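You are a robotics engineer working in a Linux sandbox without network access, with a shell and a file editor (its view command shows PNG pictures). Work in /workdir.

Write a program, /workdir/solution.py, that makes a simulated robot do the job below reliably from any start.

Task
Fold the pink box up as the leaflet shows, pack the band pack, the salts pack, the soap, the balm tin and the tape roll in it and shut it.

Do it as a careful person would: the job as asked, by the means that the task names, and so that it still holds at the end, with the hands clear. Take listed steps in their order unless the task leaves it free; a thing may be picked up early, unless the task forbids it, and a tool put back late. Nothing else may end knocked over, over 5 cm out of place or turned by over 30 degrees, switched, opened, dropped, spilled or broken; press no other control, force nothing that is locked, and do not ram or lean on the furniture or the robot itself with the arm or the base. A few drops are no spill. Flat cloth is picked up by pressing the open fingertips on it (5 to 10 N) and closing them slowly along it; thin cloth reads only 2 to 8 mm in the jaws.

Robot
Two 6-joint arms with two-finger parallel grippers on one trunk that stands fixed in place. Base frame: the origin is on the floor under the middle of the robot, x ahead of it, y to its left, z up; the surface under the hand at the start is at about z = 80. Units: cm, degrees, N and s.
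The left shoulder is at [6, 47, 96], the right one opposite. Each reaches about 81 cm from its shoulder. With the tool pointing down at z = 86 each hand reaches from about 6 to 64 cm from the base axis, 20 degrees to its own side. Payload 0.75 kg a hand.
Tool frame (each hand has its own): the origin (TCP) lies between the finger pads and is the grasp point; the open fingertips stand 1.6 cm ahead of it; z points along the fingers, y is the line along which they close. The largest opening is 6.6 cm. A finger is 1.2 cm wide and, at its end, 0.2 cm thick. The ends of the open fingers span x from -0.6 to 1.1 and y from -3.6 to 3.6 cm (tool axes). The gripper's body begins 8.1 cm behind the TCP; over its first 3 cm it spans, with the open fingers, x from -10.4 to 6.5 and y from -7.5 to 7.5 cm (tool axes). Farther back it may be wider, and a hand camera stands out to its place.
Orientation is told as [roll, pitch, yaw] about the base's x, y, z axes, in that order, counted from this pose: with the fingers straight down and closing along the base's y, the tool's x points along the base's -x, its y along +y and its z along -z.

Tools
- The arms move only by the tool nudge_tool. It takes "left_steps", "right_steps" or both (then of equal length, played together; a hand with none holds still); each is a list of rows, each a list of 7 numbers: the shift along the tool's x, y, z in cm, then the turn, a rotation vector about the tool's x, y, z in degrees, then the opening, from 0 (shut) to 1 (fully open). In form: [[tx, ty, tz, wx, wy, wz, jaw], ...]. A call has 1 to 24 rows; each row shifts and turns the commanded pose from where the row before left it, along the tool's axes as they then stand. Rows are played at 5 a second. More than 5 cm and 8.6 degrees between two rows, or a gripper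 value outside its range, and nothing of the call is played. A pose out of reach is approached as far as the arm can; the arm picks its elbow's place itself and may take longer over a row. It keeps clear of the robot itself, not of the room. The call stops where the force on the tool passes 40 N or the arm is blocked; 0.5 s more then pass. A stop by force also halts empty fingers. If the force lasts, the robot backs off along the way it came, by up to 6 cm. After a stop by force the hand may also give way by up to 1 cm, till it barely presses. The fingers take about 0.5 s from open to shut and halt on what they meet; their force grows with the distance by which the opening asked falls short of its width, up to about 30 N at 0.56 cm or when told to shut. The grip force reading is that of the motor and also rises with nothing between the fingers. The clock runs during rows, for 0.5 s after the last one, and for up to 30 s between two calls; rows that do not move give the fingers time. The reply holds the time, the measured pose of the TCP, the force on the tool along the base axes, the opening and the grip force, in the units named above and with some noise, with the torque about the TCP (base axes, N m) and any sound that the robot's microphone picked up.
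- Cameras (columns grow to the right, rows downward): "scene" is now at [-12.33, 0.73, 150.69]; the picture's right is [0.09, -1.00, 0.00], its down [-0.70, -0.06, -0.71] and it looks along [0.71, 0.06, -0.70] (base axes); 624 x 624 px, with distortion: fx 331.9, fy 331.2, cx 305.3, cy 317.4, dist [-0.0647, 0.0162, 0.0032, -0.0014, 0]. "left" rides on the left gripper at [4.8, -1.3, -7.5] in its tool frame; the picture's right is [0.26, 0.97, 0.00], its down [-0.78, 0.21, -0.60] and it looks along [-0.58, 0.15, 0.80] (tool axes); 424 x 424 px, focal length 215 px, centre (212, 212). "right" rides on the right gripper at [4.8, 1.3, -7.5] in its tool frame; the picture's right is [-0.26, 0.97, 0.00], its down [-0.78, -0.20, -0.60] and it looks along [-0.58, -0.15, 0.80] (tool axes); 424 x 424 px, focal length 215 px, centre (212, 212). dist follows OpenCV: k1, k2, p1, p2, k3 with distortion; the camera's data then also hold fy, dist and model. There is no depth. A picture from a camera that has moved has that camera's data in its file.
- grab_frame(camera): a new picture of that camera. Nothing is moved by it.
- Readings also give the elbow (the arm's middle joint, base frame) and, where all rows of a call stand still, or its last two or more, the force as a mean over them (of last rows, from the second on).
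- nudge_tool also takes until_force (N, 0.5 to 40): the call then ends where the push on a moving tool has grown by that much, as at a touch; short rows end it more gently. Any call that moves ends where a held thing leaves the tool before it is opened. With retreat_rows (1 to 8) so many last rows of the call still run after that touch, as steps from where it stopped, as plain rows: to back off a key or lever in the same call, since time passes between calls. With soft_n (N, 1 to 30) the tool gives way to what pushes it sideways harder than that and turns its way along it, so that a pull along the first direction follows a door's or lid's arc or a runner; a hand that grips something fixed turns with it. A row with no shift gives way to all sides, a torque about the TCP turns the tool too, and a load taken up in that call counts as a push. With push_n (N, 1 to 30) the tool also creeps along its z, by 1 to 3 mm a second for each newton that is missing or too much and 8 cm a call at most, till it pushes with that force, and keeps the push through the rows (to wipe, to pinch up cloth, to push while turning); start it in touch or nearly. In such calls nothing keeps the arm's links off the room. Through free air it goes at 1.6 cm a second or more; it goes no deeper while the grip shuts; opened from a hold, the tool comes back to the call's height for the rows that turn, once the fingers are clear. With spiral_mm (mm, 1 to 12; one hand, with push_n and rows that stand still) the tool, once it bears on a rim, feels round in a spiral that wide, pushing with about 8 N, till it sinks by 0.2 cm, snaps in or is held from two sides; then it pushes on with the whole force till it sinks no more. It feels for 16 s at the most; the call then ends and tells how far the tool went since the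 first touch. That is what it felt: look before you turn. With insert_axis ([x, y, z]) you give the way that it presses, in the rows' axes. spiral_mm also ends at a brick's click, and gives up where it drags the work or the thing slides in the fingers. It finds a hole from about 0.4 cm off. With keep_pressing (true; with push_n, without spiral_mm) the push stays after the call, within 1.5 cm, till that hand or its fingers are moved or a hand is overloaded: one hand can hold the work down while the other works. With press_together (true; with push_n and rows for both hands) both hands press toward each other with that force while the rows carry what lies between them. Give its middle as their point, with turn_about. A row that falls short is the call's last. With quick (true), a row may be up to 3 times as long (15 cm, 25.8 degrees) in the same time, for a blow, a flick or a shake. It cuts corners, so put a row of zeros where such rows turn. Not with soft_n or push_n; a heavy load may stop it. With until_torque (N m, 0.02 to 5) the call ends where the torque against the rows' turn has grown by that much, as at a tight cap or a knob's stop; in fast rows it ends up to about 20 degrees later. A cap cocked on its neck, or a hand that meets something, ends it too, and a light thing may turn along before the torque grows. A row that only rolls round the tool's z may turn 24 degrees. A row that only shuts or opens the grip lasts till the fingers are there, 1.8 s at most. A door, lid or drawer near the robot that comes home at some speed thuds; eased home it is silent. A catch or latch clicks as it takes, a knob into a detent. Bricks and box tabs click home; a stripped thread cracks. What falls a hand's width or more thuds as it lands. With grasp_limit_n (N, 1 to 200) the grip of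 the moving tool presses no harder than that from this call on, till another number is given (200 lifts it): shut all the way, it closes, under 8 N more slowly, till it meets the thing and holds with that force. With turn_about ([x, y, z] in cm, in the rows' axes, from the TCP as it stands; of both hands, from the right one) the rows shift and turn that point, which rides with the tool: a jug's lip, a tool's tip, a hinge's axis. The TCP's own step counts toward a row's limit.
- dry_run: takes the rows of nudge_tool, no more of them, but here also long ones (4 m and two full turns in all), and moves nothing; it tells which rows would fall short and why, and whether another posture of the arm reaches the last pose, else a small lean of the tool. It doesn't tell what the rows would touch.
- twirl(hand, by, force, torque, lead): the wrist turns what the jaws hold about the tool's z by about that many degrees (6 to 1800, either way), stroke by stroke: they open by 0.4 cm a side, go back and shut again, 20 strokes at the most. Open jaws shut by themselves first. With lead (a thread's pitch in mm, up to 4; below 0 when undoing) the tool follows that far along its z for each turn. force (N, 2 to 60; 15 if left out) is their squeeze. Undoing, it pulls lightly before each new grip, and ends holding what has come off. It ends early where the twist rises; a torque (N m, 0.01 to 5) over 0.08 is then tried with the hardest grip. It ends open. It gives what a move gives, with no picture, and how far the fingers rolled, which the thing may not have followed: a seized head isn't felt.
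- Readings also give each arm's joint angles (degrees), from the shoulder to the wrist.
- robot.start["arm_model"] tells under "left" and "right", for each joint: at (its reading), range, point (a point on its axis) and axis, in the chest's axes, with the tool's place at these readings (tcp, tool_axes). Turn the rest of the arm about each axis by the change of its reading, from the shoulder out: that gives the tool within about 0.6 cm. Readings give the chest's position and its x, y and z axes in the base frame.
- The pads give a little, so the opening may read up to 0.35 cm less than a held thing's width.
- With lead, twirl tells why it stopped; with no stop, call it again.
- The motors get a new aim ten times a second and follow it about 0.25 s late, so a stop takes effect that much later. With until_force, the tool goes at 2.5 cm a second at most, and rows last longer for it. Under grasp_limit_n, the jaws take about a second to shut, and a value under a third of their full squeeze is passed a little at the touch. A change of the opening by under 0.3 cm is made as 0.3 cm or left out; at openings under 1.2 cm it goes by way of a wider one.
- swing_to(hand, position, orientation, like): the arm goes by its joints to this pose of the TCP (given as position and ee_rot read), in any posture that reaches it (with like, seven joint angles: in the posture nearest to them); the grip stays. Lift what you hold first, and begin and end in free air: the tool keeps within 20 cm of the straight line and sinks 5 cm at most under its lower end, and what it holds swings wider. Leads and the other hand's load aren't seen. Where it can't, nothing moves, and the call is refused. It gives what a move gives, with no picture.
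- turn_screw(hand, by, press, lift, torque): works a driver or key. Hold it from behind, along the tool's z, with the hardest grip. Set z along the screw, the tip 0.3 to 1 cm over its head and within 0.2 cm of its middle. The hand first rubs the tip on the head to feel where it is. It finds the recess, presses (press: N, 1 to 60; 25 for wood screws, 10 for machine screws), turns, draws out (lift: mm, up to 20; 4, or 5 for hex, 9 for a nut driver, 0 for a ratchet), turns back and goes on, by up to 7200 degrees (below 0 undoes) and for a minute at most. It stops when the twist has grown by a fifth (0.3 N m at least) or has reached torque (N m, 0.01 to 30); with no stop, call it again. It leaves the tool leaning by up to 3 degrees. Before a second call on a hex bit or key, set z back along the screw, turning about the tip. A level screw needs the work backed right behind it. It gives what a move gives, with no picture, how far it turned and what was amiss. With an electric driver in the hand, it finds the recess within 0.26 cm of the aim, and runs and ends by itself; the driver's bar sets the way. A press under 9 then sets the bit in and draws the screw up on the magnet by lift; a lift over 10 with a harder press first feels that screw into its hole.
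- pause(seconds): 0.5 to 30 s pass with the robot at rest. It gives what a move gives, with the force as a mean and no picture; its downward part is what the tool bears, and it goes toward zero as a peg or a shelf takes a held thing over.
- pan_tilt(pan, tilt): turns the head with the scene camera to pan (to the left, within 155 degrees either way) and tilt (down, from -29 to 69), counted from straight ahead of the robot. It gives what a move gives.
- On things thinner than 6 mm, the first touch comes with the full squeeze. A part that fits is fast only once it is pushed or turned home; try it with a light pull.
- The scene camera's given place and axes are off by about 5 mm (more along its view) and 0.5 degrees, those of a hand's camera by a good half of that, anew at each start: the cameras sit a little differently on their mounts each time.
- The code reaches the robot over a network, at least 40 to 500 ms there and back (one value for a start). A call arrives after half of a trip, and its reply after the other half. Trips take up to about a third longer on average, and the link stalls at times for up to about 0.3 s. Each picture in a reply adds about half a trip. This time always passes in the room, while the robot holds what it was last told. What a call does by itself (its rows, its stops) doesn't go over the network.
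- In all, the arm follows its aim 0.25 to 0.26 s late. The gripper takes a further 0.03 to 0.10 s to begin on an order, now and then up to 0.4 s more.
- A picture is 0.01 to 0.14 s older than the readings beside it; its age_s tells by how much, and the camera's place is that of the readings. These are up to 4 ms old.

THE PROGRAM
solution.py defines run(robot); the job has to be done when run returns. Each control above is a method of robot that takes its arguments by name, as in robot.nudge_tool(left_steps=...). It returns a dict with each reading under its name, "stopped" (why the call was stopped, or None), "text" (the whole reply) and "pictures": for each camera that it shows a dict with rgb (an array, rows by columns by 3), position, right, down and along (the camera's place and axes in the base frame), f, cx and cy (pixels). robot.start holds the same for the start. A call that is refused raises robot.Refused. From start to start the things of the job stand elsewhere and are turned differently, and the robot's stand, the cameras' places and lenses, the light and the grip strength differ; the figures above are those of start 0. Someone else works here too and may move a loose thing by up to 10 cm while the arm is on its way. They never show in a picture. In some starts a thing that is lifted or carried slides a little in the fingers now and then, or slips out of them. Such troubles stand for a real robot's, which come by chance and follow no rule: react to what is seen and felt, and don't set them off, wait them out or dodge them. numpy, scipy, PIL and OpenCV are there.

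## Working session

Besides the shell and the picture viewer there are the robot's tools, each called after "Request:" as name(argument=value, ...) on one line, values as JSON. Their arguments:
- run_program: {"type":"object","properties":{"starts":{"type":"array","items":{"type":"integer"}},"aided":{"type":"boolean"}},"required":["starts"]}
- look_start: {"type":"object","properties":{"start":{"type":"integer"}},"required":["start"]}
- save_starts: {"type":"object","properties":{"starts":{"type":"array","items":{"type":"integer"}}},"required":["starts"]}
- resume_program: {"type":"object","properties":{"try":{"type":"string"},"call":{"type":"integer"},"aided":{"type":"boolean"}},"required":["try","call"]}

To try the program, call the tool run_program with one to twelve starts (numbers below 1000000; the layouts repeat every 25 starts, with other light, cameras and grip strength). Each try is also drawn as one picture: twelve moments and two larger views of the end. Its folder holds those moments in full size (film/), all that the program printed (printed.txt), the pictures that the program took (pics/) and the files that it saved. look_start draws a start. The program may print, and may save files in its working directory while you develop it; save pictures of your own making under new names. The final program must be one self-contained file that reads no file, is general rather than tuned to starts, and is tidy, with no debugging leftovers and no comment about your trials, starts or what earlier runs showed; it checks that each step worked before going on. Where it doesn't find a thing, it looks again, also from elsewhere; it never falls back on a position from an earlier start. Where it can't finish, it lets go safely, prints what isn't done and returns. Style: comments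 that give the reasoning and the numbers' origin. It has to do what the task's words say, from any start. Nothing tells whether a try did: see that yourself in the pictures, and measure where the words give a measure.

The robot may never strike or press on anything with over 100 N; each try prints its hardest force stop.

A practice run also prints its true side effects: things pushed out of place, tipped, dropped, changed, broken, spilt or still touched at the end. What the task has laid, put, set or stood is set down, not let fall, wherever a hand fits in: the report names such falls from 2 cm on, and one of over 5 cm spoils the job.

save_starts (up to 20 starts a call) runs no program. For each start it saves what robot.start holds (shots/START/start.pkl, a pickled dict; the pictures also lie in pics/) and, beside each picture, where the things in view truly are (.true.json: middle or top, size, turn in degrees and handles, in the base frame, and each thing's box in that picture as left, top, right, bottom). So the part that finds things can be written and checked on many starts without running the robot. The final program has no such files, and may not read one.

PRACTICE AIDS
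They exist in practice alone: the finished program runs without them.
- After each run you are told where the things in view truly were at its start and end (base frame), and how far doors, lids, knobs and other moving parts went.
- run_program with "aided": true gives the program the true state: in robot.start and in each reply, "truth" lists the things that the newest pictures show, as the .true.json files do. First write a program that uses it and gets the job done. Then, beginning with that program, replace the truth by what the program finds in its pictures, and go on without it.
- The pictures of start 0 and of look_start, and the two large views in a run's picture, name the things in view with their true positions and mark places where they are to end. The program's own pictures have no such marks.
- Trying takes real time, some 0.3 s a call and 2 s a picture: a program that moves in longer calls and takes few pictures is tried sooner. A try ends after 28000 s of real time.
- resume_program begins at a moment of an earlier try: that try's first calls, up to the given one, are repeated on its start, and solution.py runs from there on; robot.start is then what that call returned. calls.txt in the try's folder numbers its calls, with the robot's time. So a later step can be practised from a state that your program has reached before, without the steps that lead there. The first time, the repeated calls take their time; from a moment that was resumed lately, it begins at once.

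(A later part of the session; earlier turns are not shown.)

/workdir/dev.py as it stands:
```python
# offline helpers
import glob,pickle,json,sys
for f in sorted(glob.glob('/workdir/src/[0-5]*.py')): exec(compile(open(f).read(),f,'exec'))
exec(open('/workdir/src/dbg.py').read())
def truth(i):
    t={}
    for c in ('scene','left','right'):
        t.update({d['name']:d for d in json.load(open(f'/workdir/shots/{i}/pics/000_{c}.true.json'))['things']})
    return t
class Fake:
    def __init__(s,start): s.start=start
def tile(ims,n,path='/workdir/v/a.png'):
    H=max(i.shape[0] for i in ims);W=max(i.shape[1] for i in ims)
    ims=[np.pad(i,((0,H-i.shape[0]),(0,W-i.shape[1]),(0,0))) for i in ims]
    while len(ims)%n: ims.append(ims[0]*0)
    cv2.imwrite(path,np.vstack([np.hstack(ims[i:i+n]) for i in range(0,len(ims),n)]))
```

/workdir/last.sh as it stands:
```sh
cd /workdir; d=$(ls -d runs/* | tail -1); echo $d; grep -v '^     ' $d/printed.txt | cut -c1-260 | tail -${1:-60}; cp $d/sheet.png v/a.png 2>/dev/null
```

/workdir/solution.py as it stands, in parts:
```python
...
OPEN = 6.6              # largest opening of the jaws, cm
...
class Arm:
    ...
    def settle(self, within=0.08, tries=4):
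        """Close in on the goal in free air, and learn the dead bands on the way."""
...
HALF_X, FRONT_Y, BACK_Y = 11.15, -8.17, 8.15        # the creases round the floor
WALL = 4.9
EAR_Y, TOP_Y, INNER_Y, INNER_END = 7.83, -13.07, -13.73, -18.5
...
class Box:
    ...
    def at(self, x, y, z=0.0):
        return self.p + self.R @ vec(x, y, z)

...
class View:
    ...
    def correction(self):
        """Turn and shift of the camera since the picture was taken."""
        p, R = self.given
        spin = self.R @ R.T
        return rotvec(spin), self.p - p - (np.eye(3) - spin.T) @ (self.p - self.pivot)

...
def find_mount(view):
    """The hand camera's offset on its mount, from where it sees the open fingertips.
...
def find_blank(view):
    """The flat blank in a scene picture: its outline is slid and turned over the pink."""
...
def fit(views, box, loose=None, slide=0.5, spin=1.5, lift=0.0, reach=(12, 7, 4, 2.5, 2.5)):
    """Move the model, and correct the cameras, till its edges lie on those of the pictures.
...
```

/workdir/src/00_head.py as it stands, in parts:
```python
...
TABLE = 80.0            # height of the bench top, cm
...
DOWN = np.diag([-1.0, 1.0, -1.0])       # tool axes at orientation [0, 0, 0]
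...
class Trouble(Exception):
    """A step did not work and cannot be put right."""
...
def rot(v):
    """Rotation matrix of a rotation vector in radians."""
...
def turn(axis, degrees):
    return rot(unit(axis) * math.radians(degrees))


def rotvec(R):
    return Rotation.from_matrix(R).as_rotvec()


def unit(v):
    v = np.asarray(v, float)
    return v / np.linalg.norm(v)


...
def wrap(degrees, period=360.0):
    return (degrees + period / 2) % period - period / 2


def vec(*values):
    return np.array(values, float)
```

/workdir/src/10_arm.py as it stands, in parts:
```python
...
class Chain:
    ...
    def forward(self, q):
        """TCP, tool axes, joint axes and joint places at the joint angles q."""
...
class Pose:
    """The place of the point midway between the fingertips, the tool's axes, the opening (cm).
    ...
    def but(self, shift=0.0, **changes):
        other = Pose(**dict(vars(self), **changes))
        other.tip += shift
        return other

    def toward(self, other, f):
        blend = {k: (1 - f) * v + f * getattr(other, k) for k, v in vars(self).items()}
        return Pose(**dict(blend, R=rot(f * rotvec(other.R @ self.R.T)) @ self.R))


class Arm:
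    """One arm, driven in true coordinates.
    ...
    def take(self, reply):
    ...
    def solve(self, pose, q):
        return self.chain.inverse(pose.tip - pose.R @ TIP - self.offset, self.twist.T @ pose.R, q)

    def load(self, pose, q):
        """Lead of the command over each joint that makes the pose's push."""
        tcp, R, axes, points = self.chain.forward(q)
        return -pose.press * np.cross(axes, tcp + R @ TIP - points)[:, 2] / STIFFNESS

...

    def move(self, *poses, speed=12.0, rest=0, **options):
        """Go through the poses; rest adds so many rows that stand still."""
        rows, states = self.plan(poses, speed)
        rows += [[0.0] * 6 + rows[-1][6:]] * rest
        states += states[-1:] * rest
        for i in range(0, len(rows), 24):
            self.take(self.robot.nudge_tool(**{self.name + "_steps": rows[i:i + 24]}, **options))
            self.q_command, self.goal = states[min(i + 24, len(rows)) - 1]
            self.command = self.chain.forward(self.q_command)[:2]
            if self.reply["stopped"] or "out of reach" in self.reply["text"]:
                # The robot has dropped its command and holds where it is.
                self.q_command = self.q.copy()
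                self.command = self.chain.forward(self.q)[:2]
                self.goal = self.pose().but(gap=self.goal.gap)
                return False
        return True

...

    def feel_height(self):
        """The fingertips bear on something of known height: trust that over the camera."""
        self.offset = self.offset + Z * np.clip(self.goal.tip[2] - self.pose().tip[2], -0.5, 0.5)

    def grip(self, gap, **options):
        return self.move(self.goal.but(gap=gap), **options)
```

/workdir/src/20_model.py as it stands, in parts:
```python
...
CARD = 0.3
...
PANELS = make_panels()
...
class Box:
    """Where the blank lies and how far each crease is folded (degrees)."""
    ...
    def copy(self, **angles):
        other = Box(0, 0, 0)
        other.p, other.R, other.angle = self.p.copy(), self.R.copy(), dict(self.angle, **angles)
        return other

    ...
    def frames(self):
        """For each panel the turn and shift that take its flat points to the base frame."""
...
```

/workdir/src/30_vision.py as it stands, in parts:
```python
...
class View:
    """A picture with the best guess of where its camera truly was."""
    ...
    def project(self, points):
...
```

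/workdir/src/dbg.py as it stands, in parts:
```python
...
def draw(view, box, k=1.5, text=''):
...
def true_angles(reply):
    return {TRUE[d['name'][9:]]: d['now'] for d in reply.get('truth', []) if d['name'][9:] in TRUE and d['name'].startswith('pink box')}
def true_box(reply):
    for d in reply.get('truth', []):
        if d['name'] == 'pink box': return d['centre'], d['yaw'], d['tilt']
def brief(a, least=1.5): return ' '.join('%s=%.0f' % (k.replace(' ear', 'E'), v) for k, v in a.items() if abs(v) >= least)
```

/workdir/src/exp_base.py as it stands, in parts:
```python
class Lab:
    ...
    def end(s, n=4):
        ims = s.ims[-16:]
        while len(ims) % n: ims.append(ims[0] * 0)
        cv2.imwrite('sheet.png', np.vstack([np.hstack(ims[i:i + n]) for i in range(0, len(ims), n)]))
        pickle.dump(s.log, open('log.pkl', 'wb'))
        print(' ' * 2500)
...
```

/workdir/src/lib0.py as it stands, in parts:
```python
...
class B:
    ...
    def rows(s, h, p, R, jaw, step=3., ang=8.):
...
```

Request:
run_program(starts=[16])

```text
start 16: the program ran to its end; ended at 20 s after 19 calls; force stops 0; side effects: none; picture: runs/014_start16/film.png
truly, at the start (base frame, cm): pink box middle [49.6, 24.3, 80.1], turned -3.0 degrees; band pack middle [48.5, -4.4, 81.5], turned -87.0 degrees; pink box inside top [49.6, 24.5, 80.3], turned -3.0 degrees; salts pack middle [41.1, -4.2, 81.6], turned -94.0 degrees; soap middle [33.8, -4.3, 81.3], turned -88.0 degrees; balm tin middle [45.0, -14.2, 81.3], turned -90.0 degrees; tape roll middle [36.5, -14.2, 81.6], turned -90.0 degrees; dark goods tray middle [41.0, -9.0, 80.5], turned -90.0 degrees; add key middle [58.1, -10.5, 85.9], slid to -0.0 (shut 0.0, open 0.2); start key middle [58.1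, -14.5, 85.9], slid to -0.0 (shut 0.0, open 0.2); pink box left front ear middle [35.4, 14.3, 80.1], turned to -0.0 degrees (shut 90.0, open 0.0); pink box left side middle [36.0, 25.0, 80.1], turned to 0.0 degrees (shut 90.0, open 0.0); clear key middle [58.1, -18.5, 85.9], slid to -0.0 (shut 0.0, open 0.2); hold timer middle [57.5, -14.5, 82.9], turned -90.0 degrees; pink box left back ear middle [36.6, 35.6, 80.1], turned to 0.0 degrees (shut 90.0, open 0.0); strap ring middle [54.7, -24.5, 80.2], turned 0.0 degrees
truly, at the end (base frame, cm): pink box middle [49.6, 24.3, 80.1], turned -3.0 degrees; band pack middle [48.5, -4.4, 81.5], turned -87.0 degrees; salts pack middle [41.1, -4.2, 81.6], turned -94.0 degrees; soap middle [33.8, -4.3, 81.3], turned -88.0 degrees; balm tin middle [45.0, -14.2, 81.3], turned -90.0 degrees; tape roll middle [36.5, -14.2, 81.6], turned -90.0 degrees; strap ring middle [54.7, -24.5, 80.2], turned 0.0 degrees; clear key middle [58.1, -18.5, 85.9], slid to -0.0 (shut 0.0, open 0.2); dark goods tray middle [41.0, -9.0, 80.5], turned -90.0 degrees; start key middle [58.1, -14.5, 85.9], slid to -0.0 (shut 0.0, open 0.2); hold timer middle [57.5, -14.5, 82.9], turned -90.0 degrees; add key middle [58.1, -10.5, 85.9], slid to -0.0 (shut 0.0, open 0.2)
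truly, parts that move: add key slides from 0 (shut) to 2 (open) mm: -0 at the start, -0 to -0 on the way, -0 at the end; start key slides from 0 (shut) to 2 (open) mm: -0 at the start, -0 to -0 on the way, -0 at the end; pink box left front ear turns from 90 (shut) to 0 (open) degrees: -0 at the start, -0 to -0 on the way, -0 at the end; pink box left side turns from 90 (shut) to 0 (open) degrees: 0 at the start, 0 to 0 on the way, 0 at the end; clear key slides from 0 (shut) to 2 (open) mm: -0 at the start, -0 to -0 on the way, -0 at the end; pink box left back ear turns from 90 (shut) to 0 (open) degrees: 0 at the start, 0 to 0 on the way, 0 at the end; pink box front wall turns from 90 (shut) to 0 (open) degrees: -0 at the start, -0 to -0 on the way, -0 at the end; pink box wall top turns from 90 (shut) to 0 (open) degrees: -0 at the start, -0 to -0 on the way, -0 at the end
```

```bash
cd /workdir && cat > f.py <<'E'
exec(open('dev.py').read())
out=pickle.load(open(sorted(glob.glob('runs/*/fingers.pkl'))[-1],'rb')); ims=[]
for k,(pic,tip,R,w) in enumerate(out):
    v=View(pic); im=v.rgb[...,::-1].copy()
    if k<2:
        c=v.project(tip-R[:,2]*8).astype(int); h=110; im=im[c[1]-h:c[1]+h,c[0]-h:c[0]+h]; s=3.5; o=c-h
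    else: s=1.4; o=np.zeros(2)
    im=cv2.resize((255*(im/255.)**.55).astype(np.uint8),None,fx=s,fy=s,interpolation=cv2.INTER_CUBIC)
    for sg in (-1,1):
        for d in range(0,10,2):
            for x in (-2,-1,0,1,2):
                u=(v.project(tip+R@vec(x,sg*w/2,-d))-o+.5)*s; cv2.circle(im,tuple(u.astype(int)),2,(0,255,0) if x==0 else (0,0,255) if x>0 else (255,0,0),-1)
    ims.append(im)
tile(ims[:2]+ims[2:5:2],2)
E
python3 f.py
```

```text
(no output)
```

View /workdir/v/a.png

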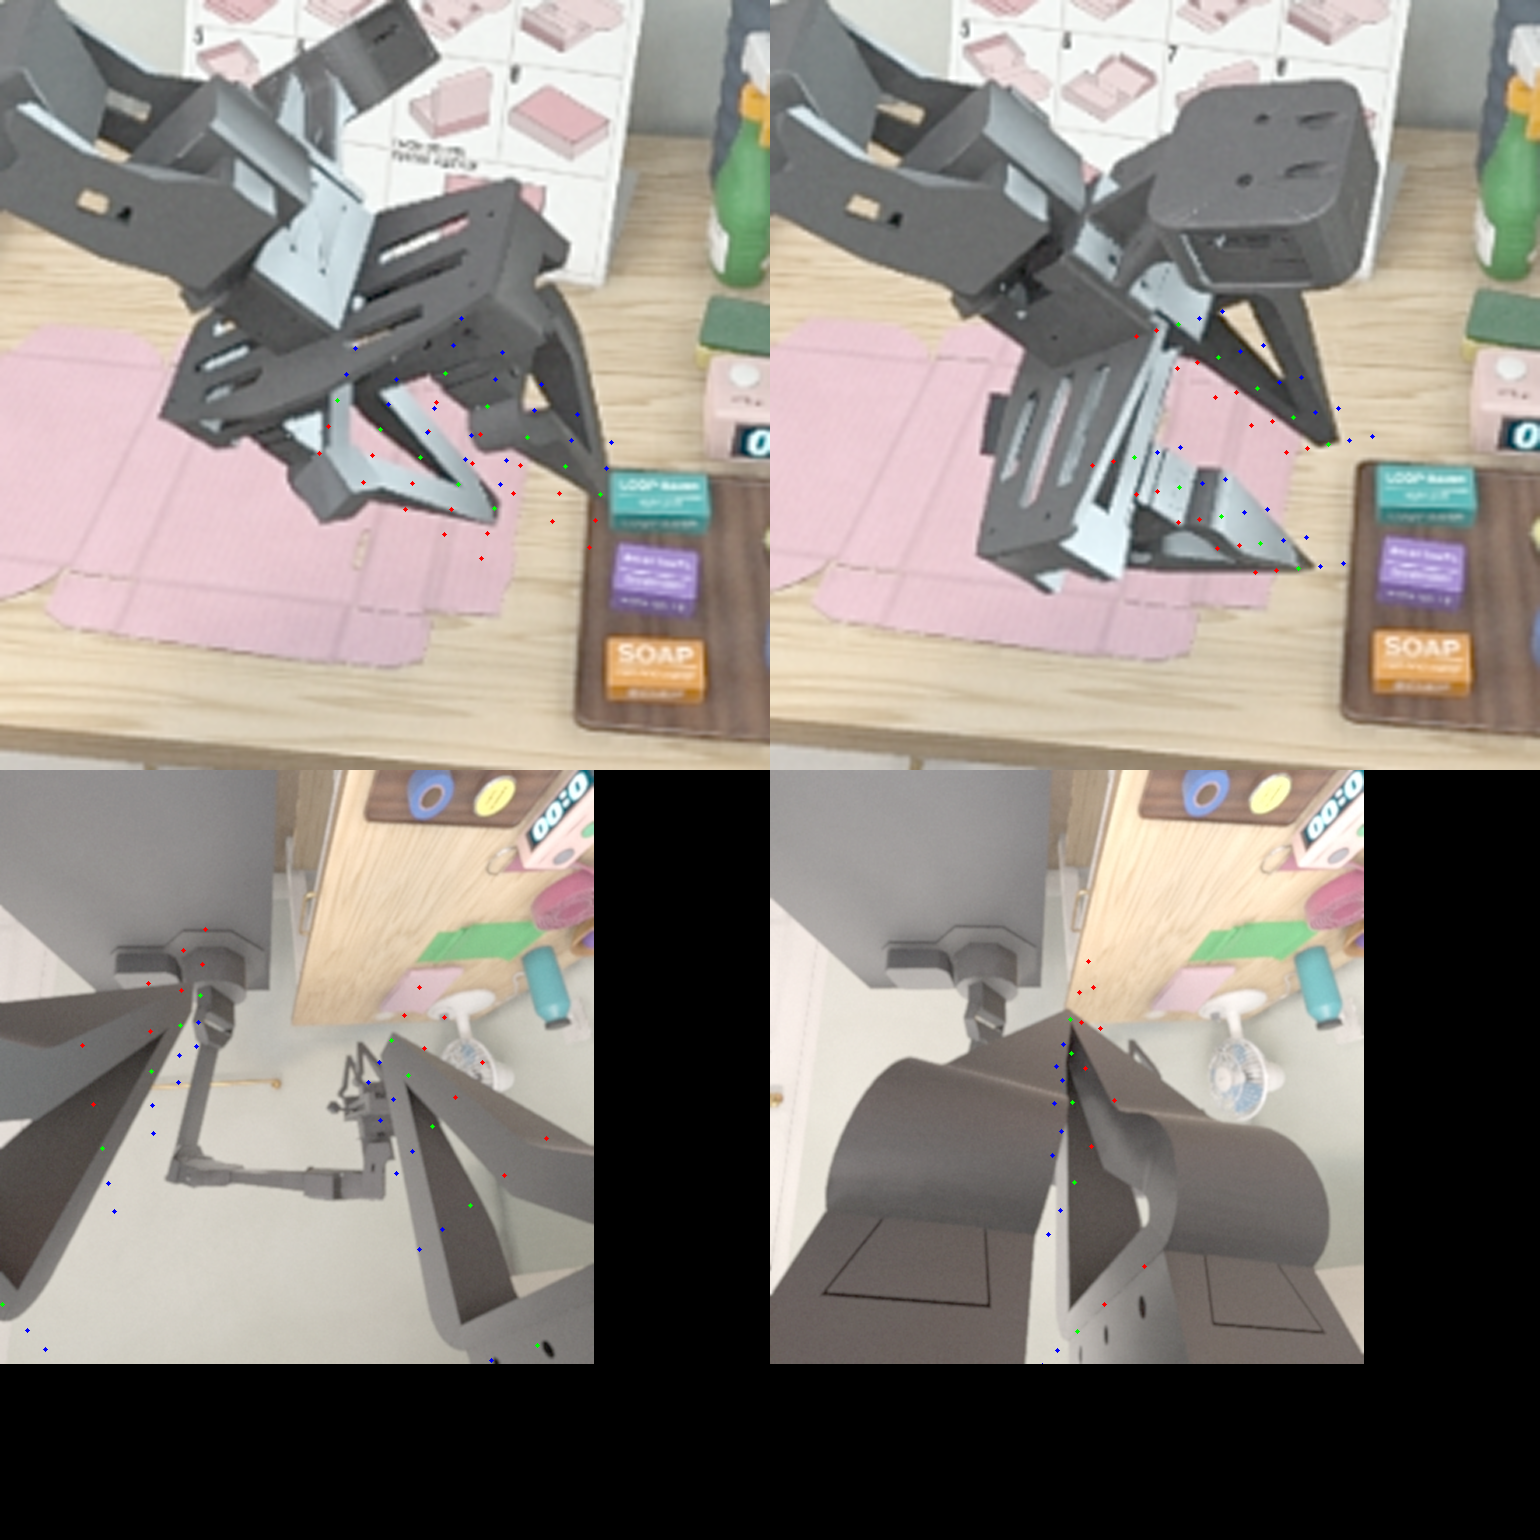

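```bash
cd /workdir
cat > f.py <<'E'
exec(open('dev.py').read())
st=pickle.load(open('shots/16/start.pkl','rb'))
for n in ('left','right'):
    a=Arm(Fake(st),n); print(np.degrees(a.chain.range).T, np.degrees(a.q))
a=Arm(Fake(st),'left')
for tip,R in (([44,26,81],DOWN),([44,26,81],turn(Z,60)@DOWN),([55,26,81],turn(Y,-55)@turn(Z,-90)@DOWN),([55,47,81],turn(Y,-45)@turn(Z,-90)@DOWN),([55,47,81],turn(Y,-55)@turn(Z,-90)@DOWN),([53,36,81],turn(Y,-55)@turn(Z,-90)@DOWN),([33,47,81],turn(Y,55)@turn(Z,-90)@DOWN),([33,20,81],turn(Y,55)@turn(Z,-90)@DOWN),([44,18,81],turn(X,-55)@DOWN),([44,10,81],turn(X,-55)@DOWN),([44,54,81],turn(X,55)@DOWN)):
    q,m=a.solve(Pose(tip,R,5),a.solve(Pose(tip,rot(.5*rotvec(R@DOWN.T))@DOWN,5),a.q)[0]); print(tip,np.degrees(q).round(),round(m,2))
E
python3 f.py
```

```text
[[-175. -104.    2. -175. -105. -175.]
 [ 175.   70.  178.  175.  126.  175.]] [49.24  1.01 81.    0.16 98.65 49.21]
[[-175. -104.    2. -175. -105. -175.]
 [ 175.   70.  178.  175.  126.  175.]] [51.87 17.06 69.    0.04 94.6  51.73]
[44, 26, 81] [29. 28. 98.  0. 55. 29.] 0.0
[44, 26, 81] [29. 27. 98.  0. 55. 88.] 0.0
[55, 26, 81] [  34.   32.  114. -117.   31.   52.] 0.0
[55, 47, 81] [   1.   23.  124. -175.   12.   88.] 1.02
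[55, 47, 81] [   1.   26.  129. -175.   29.   89.] 1.54
[53, 36, 81] [  21.   26.  129. -146.   32.   73.] 0.0
[33, 47, 81] [  0.  40.  96.   0.  99. -90.] 0.0
[33, 20, 81] [ 31.  52.  71.  26. 106. -63.] 0.0
[44, 18, 81] [ 16.  35. 109.  78.  53. -44.] 0.0
[44, 10, 81] [ 27.  38. 101.  82.  48. -37.] 0.0
[44, 54, 81] [ 16.  34. 109. -57.  71.  52.] 0.0
```

```bash
cd /workdir && python3 - <<'E'
s=open('src/10_arm.py').read()
s=s.replace('''    def move(self, *poses, speed=12.0, rest=0, **options):''','''    def posture(self, pose):
        """Joint angles for a pose, with the elbow up and the wrist bent down."""
        q = np.radians([30.0, 25, 95, 0, 55, 30])
        level = Pose(pose.tip, DOWN, 0)
        pointing = rotvec(Rotation.align_vectors(pose.R[:, 2], -Z)[0].as_matrix())
        for f in (0.0, 0.35, 0.7, 1.0):
            q = self.solve(level.but(R=rot(f * pointing) @ DOWN), q)[0]
        _, R, axes, _ = self.chain.forward(q)
        q[5] = math.radians(wrap(math.degrees(q[5] + rotvec(self.twist.T @ pose.R @ R.T) @ axes[5])))
        return self.solve(pose, q)

    def ease(self, poses):
        """Degrees left to the nearest awkward posture along a path; below 0 it is no good.

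        Awkward are a joint's stop, an elbow near straight and a wrist near straight,
        where the forearm and the hand would have to spin against each other.
        """
        q, miss = self.posture(poses[0])
        least = math.inf
        for pose in poses:
            q, miss = self.solve(pose, q)
            if miss > 0.1:
                return -90 - miss
            a, (low, high) = np.degrees(q), np.degrees(self.chain.range.T)
            least = min(least, (a - low).min() - 6, (high - a).min() - 6, a[2] - 22, abs(a[4]) - 14)
        return least

    def travel(self, pose, over, speed=22.0):
        """Go to a pose through free air, with the fingertips at the height over or higher."""
        start = self.goal.but(press=0.0, squeeze=0.0)
        up, down = (p.but(Z * max(0.0, over - p.tip[2])) for p in (start, pose))
        q0, (q1, miss) = self.solve(up, self.q)[0], self.posture(down)
        if miss > 0.1:
            raise Trouble("a pose is out of the %s arm's reach" % self.name)
        # The joints are blended, so that the hand rolls the way its stops allow.
        n = 1 + int(np.abs(q1 - q0).max() / math.radians(20))
        path = [up] if up.tip[2] > start.tip[2] + 0.2 else []
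        for f in np.arange(1, n + 1) / n:
            R = self.twist @ self.chain.forward(q0 + f * (q1 - q0))[1]
            path.append(up.toward(down, f).but(R=R))
        if down.tip[2] > pose.tip[2] + 0.2:
            path.append(pose)
        if not self.move(*path, speed=speed):
            raise Trouble("the %s arm met something on its way" % self.name)

    def move(self, *poses, speed=12.0, rest=0, **options):''')
i=s.index('    def feel_height'); j=s.index('    def grip(')
s=s[:i]+'''    def wait(self, seconds):
        self.take(self.robot.pause(seconds=seconds))

'''+s[j:]
open('src/10_arm.py','w').write(s)
E
cat > src/40_moves.py <<'E'
# ---------------------------------------------------------------- ways to fold a crease

def sin(degrees):
    return math.sin(math.radians(degrees))


def cos(degrees):
    return math.cos(math.radians(degrees))


class Crease:
    """Hand poses in the plane across a crease: u outward from it, v up from the bench.

    The fingers close across the crease. side (+1 or -1) says at which end of the crease
    the hand's camera is, lean tips the hand along the crease, and shift moves it along.
    """

    def __init__(self, box, name, side=1, lean=0.0, shift=0.0):
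        panel = PANELS[name]
        R, t = box.frames()[panel.parent]
        self.out = unit(R @ panel.out * vec(1, 1, 0))
        self.axis = np.cross(self.out, Z)
        self.origin = (R @ panel.pivot + t) * vec(1, 1, 0) + TABLE * Z + shift * self.axis
        x = side * self.axis
        self.R = turn(self.out, lean) @ np.array([x, np.cross(-Z, x), -Z]).T

    def pose(self, u, v, tilt, gap, press=0.0, squeeze=0.0):
        """The inner fingertip is at (u, v); a positive tilt lifts the outer one."""
        T = turn(self.axis, tilt)
        tip = self.origin + u * self.out + v * Z + gap / 2 * (T @ self.out)
        return Pose(tip, T @ self.R, gap, press, squeeze)

    def bearing(self, inset, tilt, gap, press, squeeze=0.0):
        """The inner fingertip, 0.2 cm thick, bears on the card at inset from the crease."""
        return self.pose(-inset, CARD + 0.2 * sin(max(tilt, 0)), tilt, gap, press, squeeze)


def stroke_path(length, inset, start, end):
    """Tilt and opening of the hand, step by step, as it folds a panel from start to end.

    The inner fingertip holds the card down and the outer finger has the panel's edge.
    While the panel is within 45 degrees of the closing line, the pad's friction (about
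    0.85) locks the edge on the finger, and only tilting the hand carries it up. After
    that the edge slides, and closing the jaws does the rest. Past 55 degrees of tilt
    the gripper's body would near the bench, so a flat panel takes several strokes.
    """
    def edge(angle):
        return vec(inset + length * cos(angle), length * sin(angle) - CARD / 2)

    tilt = -3.0 if start < 5 else 1.0
    depth = edge(start) @ vec(-sin(tilt), cos(tilt))        # of the edge, up the finger
    steps, sliding = [], False
    for angle in np.append(np.arange(start, end - 3, 7.0), end):
        e = edge(angle)
        if not sliding:
            tilt = math.degrees(math.atan2(e[1], e[0]) - math.asin(depth / np.linalg.norm(e)))
            sliding = angle - tilt > 45
            if tilt > 55:
                break
        else:
            tilt = max(tilt, min(angle - 45, 40.0))
        if length * sin(angle - tilt) > inset * sin(tilt) and angle - tilt > 90:
            # The fingertip has taken over from the finger's face and pushes on the panel.
            gap = (inset * sin(angle) + CARD) / sin(angle - tilt)
            if inset * cos(tilt) + length * cos(angle - tilt) < 0.1:
                break                                       # the edge has met the inner finger
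        else:
            gap = e @ vec(cos(tilt), sin(tilt)) + CARD / 2 * sin(angle - tilt)
        steps.append((angle, tilt, gap, sliding))
    return steps
E
cat > f.py <<'E'
exec(open('dev.py').read())
for L,U,a,b in ((4.92,1.1,0,160),(4.92,1.3,8,160),(4.92,1.7,26,160),(4.92,2.2,35,160),(4.92,4.5,70,160),(4.12,1.9,0,172),(4.12,2.1,10,172),(4.12,2.5,28,172),(4.12,4.3,70,172)):
    print(L,U,a,' '.join('%d/%d/%.1f%s'%(x,t,g,'s'*s) for x,t,g,s in stroke_path(L,U,a,b)[::-2][::-1]))
st=pickle.load(open('shots/16/start.pkl','rb')); a=Arm(Fake(st),'left')
import time
for cx,cy in ((41,19),(46,27),(45,36)):
  B=Box(cx,cy,0)
  for n in ('side+','side-','wing+','wing-','flap','inner','front'):
    t0=time.time()
    print((cx,cy),n,[[round(a.ease([Crease(B,n,s,l).bearing(1.3,t,6,0) for t in range(-3,58,10)])) for l in (0,15,-15,25,-25)] for s in (1,-1)],'%.2f'%(time.time()-t0))
E
python3 f.py
```

```text
Traceback (most recent call last):
  File "/workdir/f.py", line 3, in <module>
    print(L,U,a,' '.join('%d/%d/%.1f%s'%(x,t,g,'s'*s) for x,t,g,s in stroke_path(L,U,a,b)[::-2][::-1]))
                ~~~~~~~~^^^^^^^^^^^^^^^^^^^^^^^^^^^^^^^^^^^^^^^^^^^^^^^^^^^^^^^^^^^^^^^^^^^^^^^^^^^^^^
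  File "/workdir/f.py", line 3, in <genexpr>
    print(L,U,a,' '.join('%d/%d/%.1f%s'%(x,t,g,'s'*s) for x,t,g,s in stroke_path(L,U,a,b)[::-2][::-1]))
                                               ~~~^~
TypeError: can't multiply sequence by non-int of type 'numpy.bool'
```

```bash
cd /workdir && sed -i "s/'s'\*s/'s'*int(s)/" f.py && python3 f.py
```

```text
4.92 1.1 0 7/2/6.0 21/14/5.9 35/25/5.8 49/37/5.6 63/50/5.4
4.92 1.3 8 15/6/6.2 29/17/6.0 43/29/5.9 57/40/5.7 71/52/5.4
4.92 1.7 26 26/0/6.2 40/11/6.0 54/21/5.8 68/31/5.4 82/42/5.0 96/53/4.6
4.92 2.2 35 35/0/6.4 49/10/6.1 63/18/5.7 77/32/5.4s 91/40/4.8s 105/40/3.8s 119/40/2.7s 133/40/1.9s 147/40/1.6s
4.92 4.5 70 77/32/7.3s 91/40/6.6s 105/40/5.6s 119/40/4.4s 133/40/3.6s 147/40/2.9s 160/40/2.1s
4.12 1.9 0 7/1/6.0 21/11/5.9 35/21/5.8 49/31/5.5 63/41/5.2 77/51/4.8
4.12 2.1 10 17/5/6.1 31/14/6.0 45/24/5.8 59/33/5.5 73/43/5.1 87/53/4.6
4.12 2.5 28 28/0/6.2 42/9/6.0 56/17/5.7 70/25/5.2 84/39/4.9s 98/40/4.1s 112/40/3.2s 126/40/2.3s 140/40/1.9s 154/40/1.5s
4.12 4.3 70 77/32/6.6s 91/40/5.9s 105/40/5.1s 119/40/4.1s 133/40/3.4s 147/40/2.8s 161/40/2.0s 172/40/1.2s
(41, 19) side+ [[-98, -95, -111, -95, -94], [11, 0, -4, -96, -113]] 0.17
(41, 19) side- [[16, 14, 6, 8, -1], [16, 13, 6, 8, 0]] 0.10
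(41, 19) wing+ [[-114, -102, 0, -91, 13], [-5, 15, -109, 21, -91]] 0.15
(41, 19) wing- [[19, 18, 19, 23, 17], [19, 18, 19, 23, 17]] 0.10
(41, 19) flap [[-95, -94, -97, -93, -104], [31, 26, 10, 21, -4]] 0.11
(41, 19) inner [[10, 2, -93, -12, -100], [-98, -91, -95, -13, -100]] 0.20
(41, 19) front [[20, 4, 11, -7, 1], [-94, -98, -92, -7, -91]] 0.12
(46, 27) side+ [[-98, -94, -6, -100, 2], [7, -2, -6, -98, -102]] 0.15
(46, 27) side- [[11, 17, 4, 16, 0], [11, 16, 5, 16, 0]] 0.09
(46, 27) wing+ [[-6, -101, 9, -98, 15], [-6, 8, -100, 15, -97]] 0.12
(46, 27) wing- [[14, 14, 15, 15, 15], [14, 14, 15, 15, 15]] 0.09
(46, 27) flap [[-95, -90, -98, -90, -104], [30, 22, 14, 16, -1]] 0.12
(46, 27) inner [[16, 10, 4, -3, -91], [-94, -97, -92, -107, -100]] 0.16
(46, 27) front [[24, 11, 14, -5, 4], [-90, -91, -94, -92, -93]] 0.12
(45, 36) side+ [[-106, -97, -2, -95, 10], [0, 13, -108, 9, -101]] 0.13
(45, 36) side- [[15, 18, 12, 22, 10], [15, 18, 12, 22, 10]] 0.10
(45, 36) wing+ [[-2, -107, 15, -100, 11], [-108, -1, -98, 11, -96]] 0.14
(45, 36) wing- [[15, 12, 18, 10, 21], [15, 12, 18, 10, 21]] 0.09
(45, 36) flap [[-91, -90, -90, -90, -109], [32, 25, 12, 19, -3]] 0.12
(45, 36) inner [[29, 10, 19, -4, 12], [-92, -94, -92, -100, -91]] 0.12
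(45, 36) front [[32, 12, 24, -3, 17], [-95, -99, -94, -108, -93]] 0.11
```

```bash
cd /workdir && python3 - <<'E'
s=open('src/40_moves.py').read()
i=s.index('class Crease'); j=s.index('    def pose(self, u')
s=s[:i]+'''def heading(degrees):
    return vec(cos(degrees), sin(degrees))


def ramp(a, b, rows):
    """From one pose to another in so many rows."""
    return [a.toward(b, (i + 1) / rows) for i in range(rows)]


class Section:
    """Hand poses in an upright plane: u runs from the origin along out, v up from the bench.

    The fingers close in that plane. side (+1 or -1) says on which side of it the hand's
    camera is, and lean tips the hand out of it, about the line between the fingertips.
    """

    def __init__(self, origin, out, side=1, lean=0.0):
        self.origin, self.out = vec(*origin[:2], TABLE), unit(out * vec(1, 1, 0))
        self.axis = np.cross(self.out, Z)
        x = side * self.axis
        self.R = turn(self.out, lean) @ np.array([x, np.cross(-Z, x), -Z]).T

'''+s[j:]
s=s.replace('''            tilt = max(tilt, min(angle - 45, 40.0))''','''            tilt = max(tilt, min(tilt + 5, 40.0))''')
s=s.replace("def stroke_path(length, inset, start, end):","def stroke_path(length, inset, start, end, tilt):").replace("    tilt = -3.0 if start < 5 else 1.0\n","")
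s=s.replace("steps.append((angle, tilt, gap, sliding))","steps.append((tilt, gap, sliding))")
s+='''

def front_profile(wall, inner, reach):
    """Points of the front wall's outer face in its section: (u, v) of the wall's top, of
    the inner wall's top, and of the inner wall at reach from its top.

    wall and inner are the directions of the two walls; the strip between them halves the turn.
    """
    top = vec(0, CARD / 2) + WALL * heading(wall)
    strip = (wall + inner) / 2
    knee = top + (TOP_Y - INNER_Y) * heading(strip)
    return [point + CARD / 2 * heading(normal - 90) for point, normal in (
        (top, wall), (knee, strip), (knee + reach * heading(inner), inner))]
'''
open('src/40_moves.py','w').write(s)
E
cat > src/50_job.py <<'E'
# ---------------------------------------------------------------- the job

PRESS = 17.0        # N on the fingertip that holds the card down; its friction must bear PINCH
PINCH = 11.0        # N between the fingers while they carry a panel by its edge
CLEAR = TABLE + 9   # fingertips this high pass over every wall but the upright lid


class Job:
    def __init__(self, robot):
        self.robot = robot
        self.left, self.right = Arm(robot, "left"), Arm(robot, "right")
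        self.box = None

    # ------------------------------------------------------------ folding

    def across(self, name, side=1, lean=0.0, beyond=0.0):
        """The section through the middle of a crease, or of a line so far beyond it."""
        panel = PANELS[name]
        R, t = self.box.frames()[panel.parent]
        middle = panel.pivot + beyond * panel.out
        if name.startswith("wing"):
            middle[1] = 22.2        # the wing's edge is straight only from 18.3 to 26.1
        return Section(R @ middle + t, R @ panel.out, side, lean)

    def grasp_for(self, name, tilts):
        """Side and lean with which the arm gets through the tilts at its ease."""
        def merit(grasp):
            section = self.across(name, *grasp)
            ease = self.left.ease([section.bearing(1.5, t, 6.0, 0) for t in tilts])
            return min(ease, 8) - abs(grasp[1]) / 5 + ease / 100
        return max(((side, lean) for side in (1, -1) for lean in (0, 14, -14, 24, -24)), key=merit)

    def stroke(self, section, length, start, end, inset, hold, flat):
        """One pinch of a panel between its edge and the card inside its crease."""
        arm = self.left
        # On a flat panel the outer fingertip has to reach down past the card's 0.3 cm.
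        tilt = -3.0 if flat else 1.0
        inset = min(inset, OPEN - 0.55 - length * cos(start) - CARD / 2 * sin(start))
        steps = stroke_path(length, inset, start, end, tilt)
        arm.move(section.pose(-inset, 6.5, tilt, OPEN), section.pose(-inset, 1.1, tilt, OPEN))
        if start < 20:
            arm.settle(0.12, 2)
        down = section.bearing(inset, tilt, OPEN, PRESS)
        arm.move(*ramp(arm.goal, down, 3))
        spare = 0.0
        if not steps[0][2]:
            # The inner finger draws the blank against the outer one; the jaws tell how far.
            arm.move(section.bearing(inset, tilt, steps[0][1], PRESS, OPEN), rest=4,
                     grasp_limit_n=PINCH)
            now = arm.pose()
            spare = float(np.clip(now.gap - steps[0][1], -1, 0.5))
            section.origin += section.out * float(
                np.clip((now.tip - section.origin) @ section.out - now.gap / 2 + inset, -1, 1))
            arm.goal = section.bearing(inset, tilt, steps[0][1] + spare, PRESS, 0.7)
        path = [section.bearing(inset, t, gap + (0 if sliding else spare), PRESS,
                                0.1 if sliding else 0.7) for t, gap, sliding in steps[1:]]
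        arm.move(*ramp(arm.goal, path[0], 3), *path[1:], speed=6, grasp_limit_n=PINCH)
        if hold:
            arm.wait(hold)
        self.trace("stroke")
        # Unload first: jaws that open while tilted drive the lower finger into the bench.
        tilt, gap = steps[-1][0], arm.width
        arm.move(*ramp(arm.goal, section.bearing(inset, tilt, gap, 2), 2),
                 section.pose(-inset, 0.6, 0.8 * tilt, min(OPEN, gap + 2)),
                 section.pose(-inset, 0.8, 0.5 * tilt, min(OPEN, gap + 4)),
                 section.pose(-inset, 1.5, 0.2 * tilt, OPEN), section.pose(-inset, 7.5, 0, OPEN))

    def fold(self, name, least, end, hold=3.0):
        """Fold a panel till it stays at least so far up, bending it to end for that.

        The card keeps about 0.55 of a fold, and 0.6 of one that is held for some seconds.
        """
        arm = self.left
        crease, hinges, beyond, lead, inset = name, [name], 0.0, 0.0, None
        length = PANELS[name].length
        if name == "inner":         # the two creases of the wall's top act as one between them
            crease, hinges, beyond, length, inset = "top", ["top", "inner"], 0.33, 5.1, 4.0
        elif name == "front":       # the bent top of the wall serves as its edge
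            length, lead, inset = 5.5, 5.0, 2.0
        grasp = self.grasp_for(crease, range(-3, 58, 10))
        arm.travel(self.across(crease, *grasp, beyond).pose(-2, 7.5, 0, OPEN), CLEAR)
        for _ in range(9):
            self.look(arm, hinges)
            angle = max(0.0, sum(self.box.angle[h] for h in hinges))
            if angle >= least:
                return
            self.stroke(self.across(crease, *grasp, beyond), length, angle + lead, end + lead,
                        inset or length + 0.2, hold if angle > 22 else 0, angle < 5)
        raise Trouble("the %s panel would not fold" % name)

    def fold_ear(self, name, least=62.0):
        """One fingertip pins the floor in the corner and the other swings the ear round it."""
        arm = self.left
        sx, sy = (1 if name[-1] == "+" else -1), (1 if name.startswith("back") else -1)

        def path(side):
            along, inward = self.box.R @ vec(0, -sy, 0), self.box.R @ vec(-sx, 0, 0)
            # The ear ends on the pinning finger, 150 degrees round.
            pin = self.box.at(sx * HALF_X, sy * EAR_Y) + 3.0 * along + 1.7 * inward
            return [Section(pin, -cos(a) * along - sin(a) * inward, side).bearing(0, 5, gap, 10)
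                    for a, gap in ((48, 6.4), (30, 6.2), (10, 5.6), (-10, 4.9), (-28, 3.8),
                                   (-42, 2.6), (-54, 1.4), (-60, 0.4))]

        side = max((1, -1), key=lambda s: arm.ease(path(s)))
        for attempt in range(4):
            arm.travel(path(side)[0].but(7 * Z, press=0), TABLE + 7)
            self.look(arm, [name])
            poses = path(side)
            arm.move(poses[0].but(0.8 * Z, press=0))
            arm.move(*ramp(arm.goal, poses[0], 2), *poses[1:], speed=6, rest=5, grasp_limit_n=PINCH)
            self.trace("ear")
            arm.move(*[p.but(press=6) for p in poses[-2:-5:-1]], poses[-4].but(0.6 * Z, press=0),
                     poses[-4].but(7 * Z, press=0))
            arm.grip(OPEN)
            self.look(arm, [name])
            if self.box.angle[name] >= least:
                return
        raise Trouble("the %s would not fold" % name)

    def roll_front(self):
        """The fingers cage the half-raised front wall and roll its inner wall over the ears."""
        arm = self.left
        side, lean = self.grasp_for("front", (-15, 0))
        arm.travel(self.across("front", side).pose(-1, 10, -15, OPEN), TABLE + 10)
        self.look(arm, ["front"])
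        section = self.across("front", side)
        start = self.box.angle["front"]

        def cage(wall, inner, tilt, press, slack=0.0):
            *corners, touch = front_profile(wall, inner, 3.8)
            gap = max((corner - touch) @ heading(tilt) for corner in corners)
            return section.pose(*touch, tilt, min(OPEN, gap + slack), press)

        first = cage(start, start + self.box.angle["top"] + self.box.angle["inner"], -15, 0, 3)
        arm.move(first.but(1.0 * Z))
        arm.move(first, cage(start, 167, -15, 5, 0.8), speed=5)
        self.trace("on ears")
        for step in ((55, 174, -15, 6), (65, 181, -14, 6), (75, 191, -11, 6), (85, 205, -7, 5),
                     (90, 225, -3, 3), (90, 242, 0, 2), (90, 256, 0, 0), (90, 270, 0, 0)):
            if step[0] > start:
                arm.move(cage(*step), speed=4, grasp_limit_n=20)
                self.trace("roll %d %d" % step[:2])
        arm.move(arm.goal.but(squeeze=1), rest=5)
        self.trace("squeezed")
        arm.move(arm.goal.but(gap=3, squeeze=0))
        arm.move(arm.goal.but(7 * Z))
        arm.grip(OPEN)
        self.look(arm, ["front"])

    def drag(self, x, y, yaw):
        """Slide the blank, with both fingertips pressed on its floor."""
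        arm = self.left
        arm.travel(Pose(self.box.at(0, 0, 7), self.box.R @ DOWN, OPEN), TABLE + 7)
        self.look(arm, [])
        start = Pose(self.box.at(0, 0, CARD), self.box.R @ DOWN, OPEN, 8)
        arm.move(start.but(0.8 * Z, press=0))
        arm.move(*ramp(arm.goal, start, 2), start.but(tip=vec(x, y, TABLE + CARD), R=turn(Z, yaw) @ DOWN), speed=5)
        self.trace("dragged")
        arm.move(arm.goal.but(7 * Z, press=0))
        self.box = Box(x, y, yaw)


E
cat > src/dev_job.py <<'E'
class Counted:
    def __init__(s, robot, n=0): s._r = robot; s.n = n; s.start = robot.start; s.Refused = robot.Refused; s.last = robot.start
    def __getattr__(s, k):
        f = getattr(s._r, k)
        def g(**kw):
            r = f(**kw); s.n += 1; s.last = r
            if r.get('stopped'): print('   STOP', s.n, r['stopped'][:110])
            if r.get('sound'): print('   SOUND', s.n, r['sound'])
            if 'out of reach' in r['text']: print('   REACH', s.n)
            return r
        return g
KEEP = ('command', 'q_command', 'learnt', 'twist', 'offset', 'mount', 'q')
class Dev(Job):
    def __init__(s, robot):
        super().__init__(Counted(robot)); s.ims = []; s.log = []
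    def save(s, label):
        st = dict(n=s.robot.n, box=(s.box.p, s.box.R, s.box.angle), arms=[({k: getattr(a, k) for k in KEEP}, vars(a.goal), a.reply['text'] and {k: v for k, v in a.reply.items() if k != 'pictures'}) for a in (s.left, s.right)])
        pickle.dump(st, open('state_%s.pkl' % label, 'wb')); print('== saved', label, 'call', s.robot.n, 't', s.left.reply['time_s'])
    def load(s, run, label):
        st = pickle.load(open('/workdir/runs/%s/state_%s.pkl' % (run, label), 'rb'))
        s.robot.n = st['n']; s.box = Box(0, 0, 0); s.box.p, s.box.R, s.box.angle = st['box']
        for a, (d, g, reply) in zip((s.left, s.right), st['arms']):
            a.take(reply); vars(a).update(d); a.goal = Pose(**g)
    def begin(s):
        st = s.robot.start
        for a in (s.left, s.right): a.mount = find_mount(View(st['pictures'][a.name], a))
        v = View(st['pictures']['scene']); b, _ = find_blank(v)
        v.spread = np.r_[np.radians([.1] * 3), [.1] * 3]
        s.box = fit([v], b, slide=2, spin=4, reach=(5, 3, 2, 2))
        s.look(s.left, [], first=True, pic=st['pictures']['left'])
        s.right.travel(Pose([30, -35, 105], DOWN, OPEN), 100)
    def look(s, arm, hinges, first=False, pic=None):
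        tr = {}; tb = None; before = dict(s.box.angle)
        if pic is None:
            r = s.robot.grab_frame(camera=arm.name); pic = r['pictures'][arm.name]
            tr = true_angles(r); tb = true_box(r); s.box.angle.update(tr)
        v = View(pic, arm); v.spread = np.r_[np.radians([4 if first else 1.5] * 3), [.3] * 3]
        s.log.append(dict(pic=pic, reply={k: x for k, x in arm.reply.items() if k != 'pictures'}, arm=arm.name, cal=(arm.twist, arm.offset, arm.mount), p=s.box.p, R=s.box.R, before=before, true=dict(s.box.angle), tb=tb, hinges=hinges))
        s.box = fit([v], s.box, None, slide=1.5, spin=3, reach=(30, 20, 12, 7, 4, 2.5, 2.5))
        if s.box.quality > .5:
            arm.twist = rot(v.correction()[0]) @ arm.twist; arm.offset = v.pivot - arm.read_p; arm.goal = arm.pose().but(gap=arm.goal.gap)
        print('look', s.robot.n, 'q%.2f' % s.box.quality, s.box.count, 'tw', np.degrees(rotvec(arm.twist)).round(1), 'box', s.box.p[:2].round(1), '%.1f' % s.box.yaw, tb and (tb[0][:2], tb[1]), ' '.join('%s=%.0f' % (h, s.box.angle[h]) for h in hinges))
        s.ims.append(draw(v, s.box, 1.0, str(s.robot.n)))
    def snap(s, cam='scene'):
        r = s.robot.grab_frame(camera=cam); pic = r['pictures'][cam]; im = pic['rgb'][..., ::-1].copy()
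        if cam == 'scene':
            u = np.clip(View(pic).project(s.box.at(0, 4, 3)).astype(int), 106, 624 - 106)
            im = cv2.resize(im[u[1] - 106:u[1] + 106, u[0] - 106:u[0] + 106], None, fx=2, fy=2, interpolation=cv2.INTER_CUBIC)
        s.ims.append(im); print('snap', true_box(r), brief(true_angles(r)))
    def trace(s, text, arm=None):
        arm = arm or s.left; r = arm.reply; p, g = arm.pose(), arm.goal
        print('  ', text, 'err', (s.box.R.T @ (p.tip - g.tip)).round(1), 'w%.1f/%.1f' % (arm.width, g.gap), 'gf', r[arm.name + '_finger_force'], 'F', np.round(r[arm.name + '_force']).astype(int), (true_box(r) or [0])[0], brief({k: v for k, v in true_angles(r).items() if abs(v - s.box.angle[k]) > 2}, 0))
    def end(s, n=4):
        ims = s.ims[-12:]
        while len(ims) % n: ims.append(ims[0] * 0)
        if ims: cv2.imwrite('sheet.png', np.vstack([np.hstack(ims[i:i + n]) for i in range(0, len(ims), n)]))
        pickle.dump(s.log, open('log.pkl', 'wb'))
        print(' ' * 2500)
def run(robot):
    J = Dev(robot)
    try: script(J)
    except Exception:
        import traceback; print(traceback.format_exc()[-900:])
    finally: J.end()
E
cat > mk.sh <<'E'
cd /workdir; cat src/[0-5]*.py src/dbg.py src/dev_job.py src/$1.py > solution.py
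E
cat > src/x5.py <<'E'
def script(J):
    J.begin(); J.drag(45, 27, 0); J.save('drag')
    J.fold('side+', 76, 155); J.fold('side-', 76, 155); J.snap(); J.save('sides')
    for e in ('front ear+', 'back ear+', 'back ear-', 'front ear-'): J.fold_ear(e)
    J.snap(); J.save('ears')
E
sh mk.sh x5
```

```text
(no output)
```

Request:
run_program(starts=[0], aided=true)

```text
start 0: the program ran to its end; ended at 159 s after 78 calls; force stops 0; side effects: none; picture: runs/015_start0/film.png
truly, at the start (base frame, cm): pink box middle [44.4, 25.4, 80.1], turned -34.0 degrees; band pack middle [42.6, -4.0, 81.5], turned -84.0 degrees; pink box inside top [44.5, 25.6, 80.3], turned -34.0 degrees; salts pack middle [35.2, -4.2, 81.6], turned -91.0 degrees; soap middle [27.9, -4.6, 81.3], turned -85.0 degrees; balm tin middle [39.6, -13.9, 81.3], turned -87.0 degrees; tape roll middle [31.1, -14.4, 81.6], turned -87.0 degrees; dark goods tray middle [35.4, -9.0, 80.5], turned -87.0 degrees; add key middle [53.1, -10.5, 85.9], slid to -0.0 (shut 0.0, open 0.2); start key middle [53.1, -14.5, 85.9], slid to -0.0 (shut 0.0, open 0.2); clear key middle [53.1, -18.5, 85.9], slid to -0.0 (shut 0.0, open 0.2); hold timer middle [52.5, -14.5, 82.9], turned -90.0 degrees; pink box left front ear middle [27.1, 24.0, 80.1], turned to -0.0 degrees (shut 90.0, open 0.0); pink box wall top middle [37.0, 14.3, 80.1], turned to -0.0 degrees (shut 90.0, open 0.0); pink box front wall middle [38.5, 16.6, 80.1], turned to -0.0 degrees (shut 90.0, open 0.0); pink box inner wall middle [35.4, 12.0, 80.1], turned to -0.0 degrees (shut 90.0, open 0.0)
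truly, at the end (base frame, cm): pink box middle [38.6, 25.0, 80.2], turned -50.0 degrees; band pack middle [42.6, -4.0, 81.5], turned -84.0 degrees; pink box inside top [38.7, 25.1, 80.3], turned -50.0 degrees; salts pack middle [35.2, -4.2, 81.6], turned -91.0 degrees; soap middle [27.9, -4.6, 81.3], turned -85.0 degrees; balm tin middle [39.6, -13.9, 81.3], turned -87.0 degrees; tape roll middle [31.1, -14.4, 81.6], turned -87.0 degrees; pink box right back ear middle [55.1, 21.2, 81.8], turned to 29.8 degrees (shut 90.0, open 0.0); pink box right lid wing middle [62.8, 28.8, 80.2], turned to 0.4 degrees (shut 90.0, open 0.0); pink box back wall middle [46.8, 31.8, 80.1], turned to 0.0 degrees (shut 90.0, open 0.0); pink box lid middle [54.5, 38.3, 80.2], turned to 0.0 degrees (shut 90.0, open 0.0); pink box right side middle [47.3, 14.5, 80.4], turned to 6.9 degrees (shut 90.0, open 0.0); pink box lid flap middle [61.9, 44.5, 80.2], turned to -0.0 degrees (shut 90.0, open 0.0); pink box left lid wing middle [46.7, 48.1, 80.2], turned to 0.0 degrees (shut 90.0, open 0.0); pink box left back ear middle [38.0, 42.2, 80.2], turned to 0.2 degrees (shut 90.0, open 0.0); middle bench drawer middle [45.0, 25.0, 66.8], slid to 0.0 (shut 0.0, open 36.0)
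truly, parts that move: add key slides from 0 (shut) to 2 (open) mm: -0 at the start, -0 to -0 on the way, -0 at the end; start key slides from 0 (shut) to 2 (open) mm: -0 at the start, -0 to -0 on the way, -0 at the end; clear key slides from 0 (shut) to 2 (open) mm: -0 at the start, -0 to -0 on the way, -0 at the end; pink box left front ear turns from 90 (shut) to 0 (open) degrees: -0 at the start, -0 to -0 on the way, -0 at the end; pink box wall top turns from 90 (shut) to 0 (open) degrees: -0 at the start, -0 to -0 on the way, -0 at the end; pink box front wall turns from 90 (shut) to 0 (open) degrees: -0 at the start, -0 to 0.1 on the way, 0 at the end; pink box inner wall turns from 90 (shut) to 0 (open) degrees: -0 at the start, -0 to -0 on the way, 0 at the end; pink box left side turns from 90 (shut) to 0 (open) degrees: 0 at the start, 0 to 0 on the way, 0 at the end
```

```bash
cd /workdir && sh last.sh 80
```

```text
runs/015_start0
look 0 q0.97 319 tw [ 2.9 -1.5 -1.9] box [44.  25.8] -32.0 None 
look 3 q0.89 86 tw [ 3.4 -0.4 -2.3] box [44.3 25.5] -30.5 ([44.4, 25.4], -34.0) 
   dragged err [ 0.  -0.5  0.1] w6.5/6.6 gf 0.0 F [ 5 -7 14] [43.5, 26.5, 80.1] 
== saved drag call 6 t 13.5
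look 8 q0.13 12 tw [ 3.4 -0.4 -2.3] box [44.9 26. ] -0.3 ([43.3, 26.8], -33.0) side+=0
   stroke err [-0.4  0.7 -0.8] w3.8/4.4 gf 0.1 F [ 2  5 19] [42.6, 26.8, 80.2] 
look 16 q0.14 10 tw [ 3.4 -0.4 -2.3] box [44.3 25.9] -0.3 ([42.5, 27.2], -37.0) side+=0
   stroke err [-0.6  0.8 -0.9] w3.8/4.4 gf 0.1 F [ 2  6 20] [41.5, 27.5, 80.1] 
look 24 q0.09 7 tw [ 3.4 -0.4 -2.3] box [43.7 25.8] -0.7 ([41.5, 27.5], -41.0) side+=-0
   stroke err [-0.6  0.7 -0.9] w3.5/4.4 gf 0.1 F [ 2  6 17] [40.6, 27.4, 80.2] 
look 32 q0.07 5 tw [ 3.4 -0.4 -2.3] box [43.5 26. ] -0.3 ([40.5, 27.2], -42.0) side+=-0
   stroke err [-0.6  0.6 -0.9] w3.7/4.4 gf 0.0 F [ 4  4 18] [39.8, 27.2, 80.2] 
look 40 q0.08 6 tw [ 3.4 -0.4 -2.3] box [43.5 25.9] 0.1 ([39.6, 27.2], -45.0) side+=1
   stroke err [-0.3  1.1 -0.5] w5.5/5.3 gf 9.1 F [ 1  8 21] [38.9, 26.4, 80.2] backE+=41 side+=17
look 48 q0.05 4 tw [ 3.4 -0.4 -2.3] box [42.9 25.7] -0.1 ([39.1, 25.7], -43.0) side+=2
   stroke err [-0.4  1.1 -0.6] w5.1/5.3 gf 10.5 F [ 5  7 19] [38.0, 26.0, 80.1] backE+=54 side+=21
look 56 q0.07 5 tw [ 3.4 -0.4 -2.3] box [41.8 26.5] -0.4 ([38.2, 25.3], -44.0) side+=5
   stroke err [-0.6  1.  -0.8] w4.3/5.0 gf 2.8 F [ 5  6 16] [38.0, 25.4, 80.1] backE+=62 side+=12
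look 64 q0.11 8 tw [ 3.4 -0.4 -2.3] box [41.4 27.8] -0.3 ([37.9, 25.4], -45.0) side+=7
   stroke err [-0.6  0.9 -0.9] w3.7/4.3 gf 0.1 F [ 2  4 20] [38.4, 24.8, 80.1] 
look 72 q0.09 7 tw [ 3.4 -0.4 -2.3] box [42.1 28.8] 0.2 ([38.3, 25.2], -48.0) side+=7
   stroke err [-0.6  0.8 -1. ] w3.4/4.3 gf 0.1 F [ 4  4 17] [38.6, 24.6, 80.2] 
Traceback (most recent call last):
  File "solution.py", line 1050, in run
    try: script(J)
  File "solution.py", line 1056, in script
    J.fold('side+', 76, 155); J.fold('side-', 76, 155); J.snap(); J.save('sides')
    ~~~~~~^^^^^^^^^^^^^^^^^^
  File "solution.py", line 894, in fold
    raise Trouble("the %s panel would not fold" % name)
<run_path>.Trouble: the side+ panel would not fold
```

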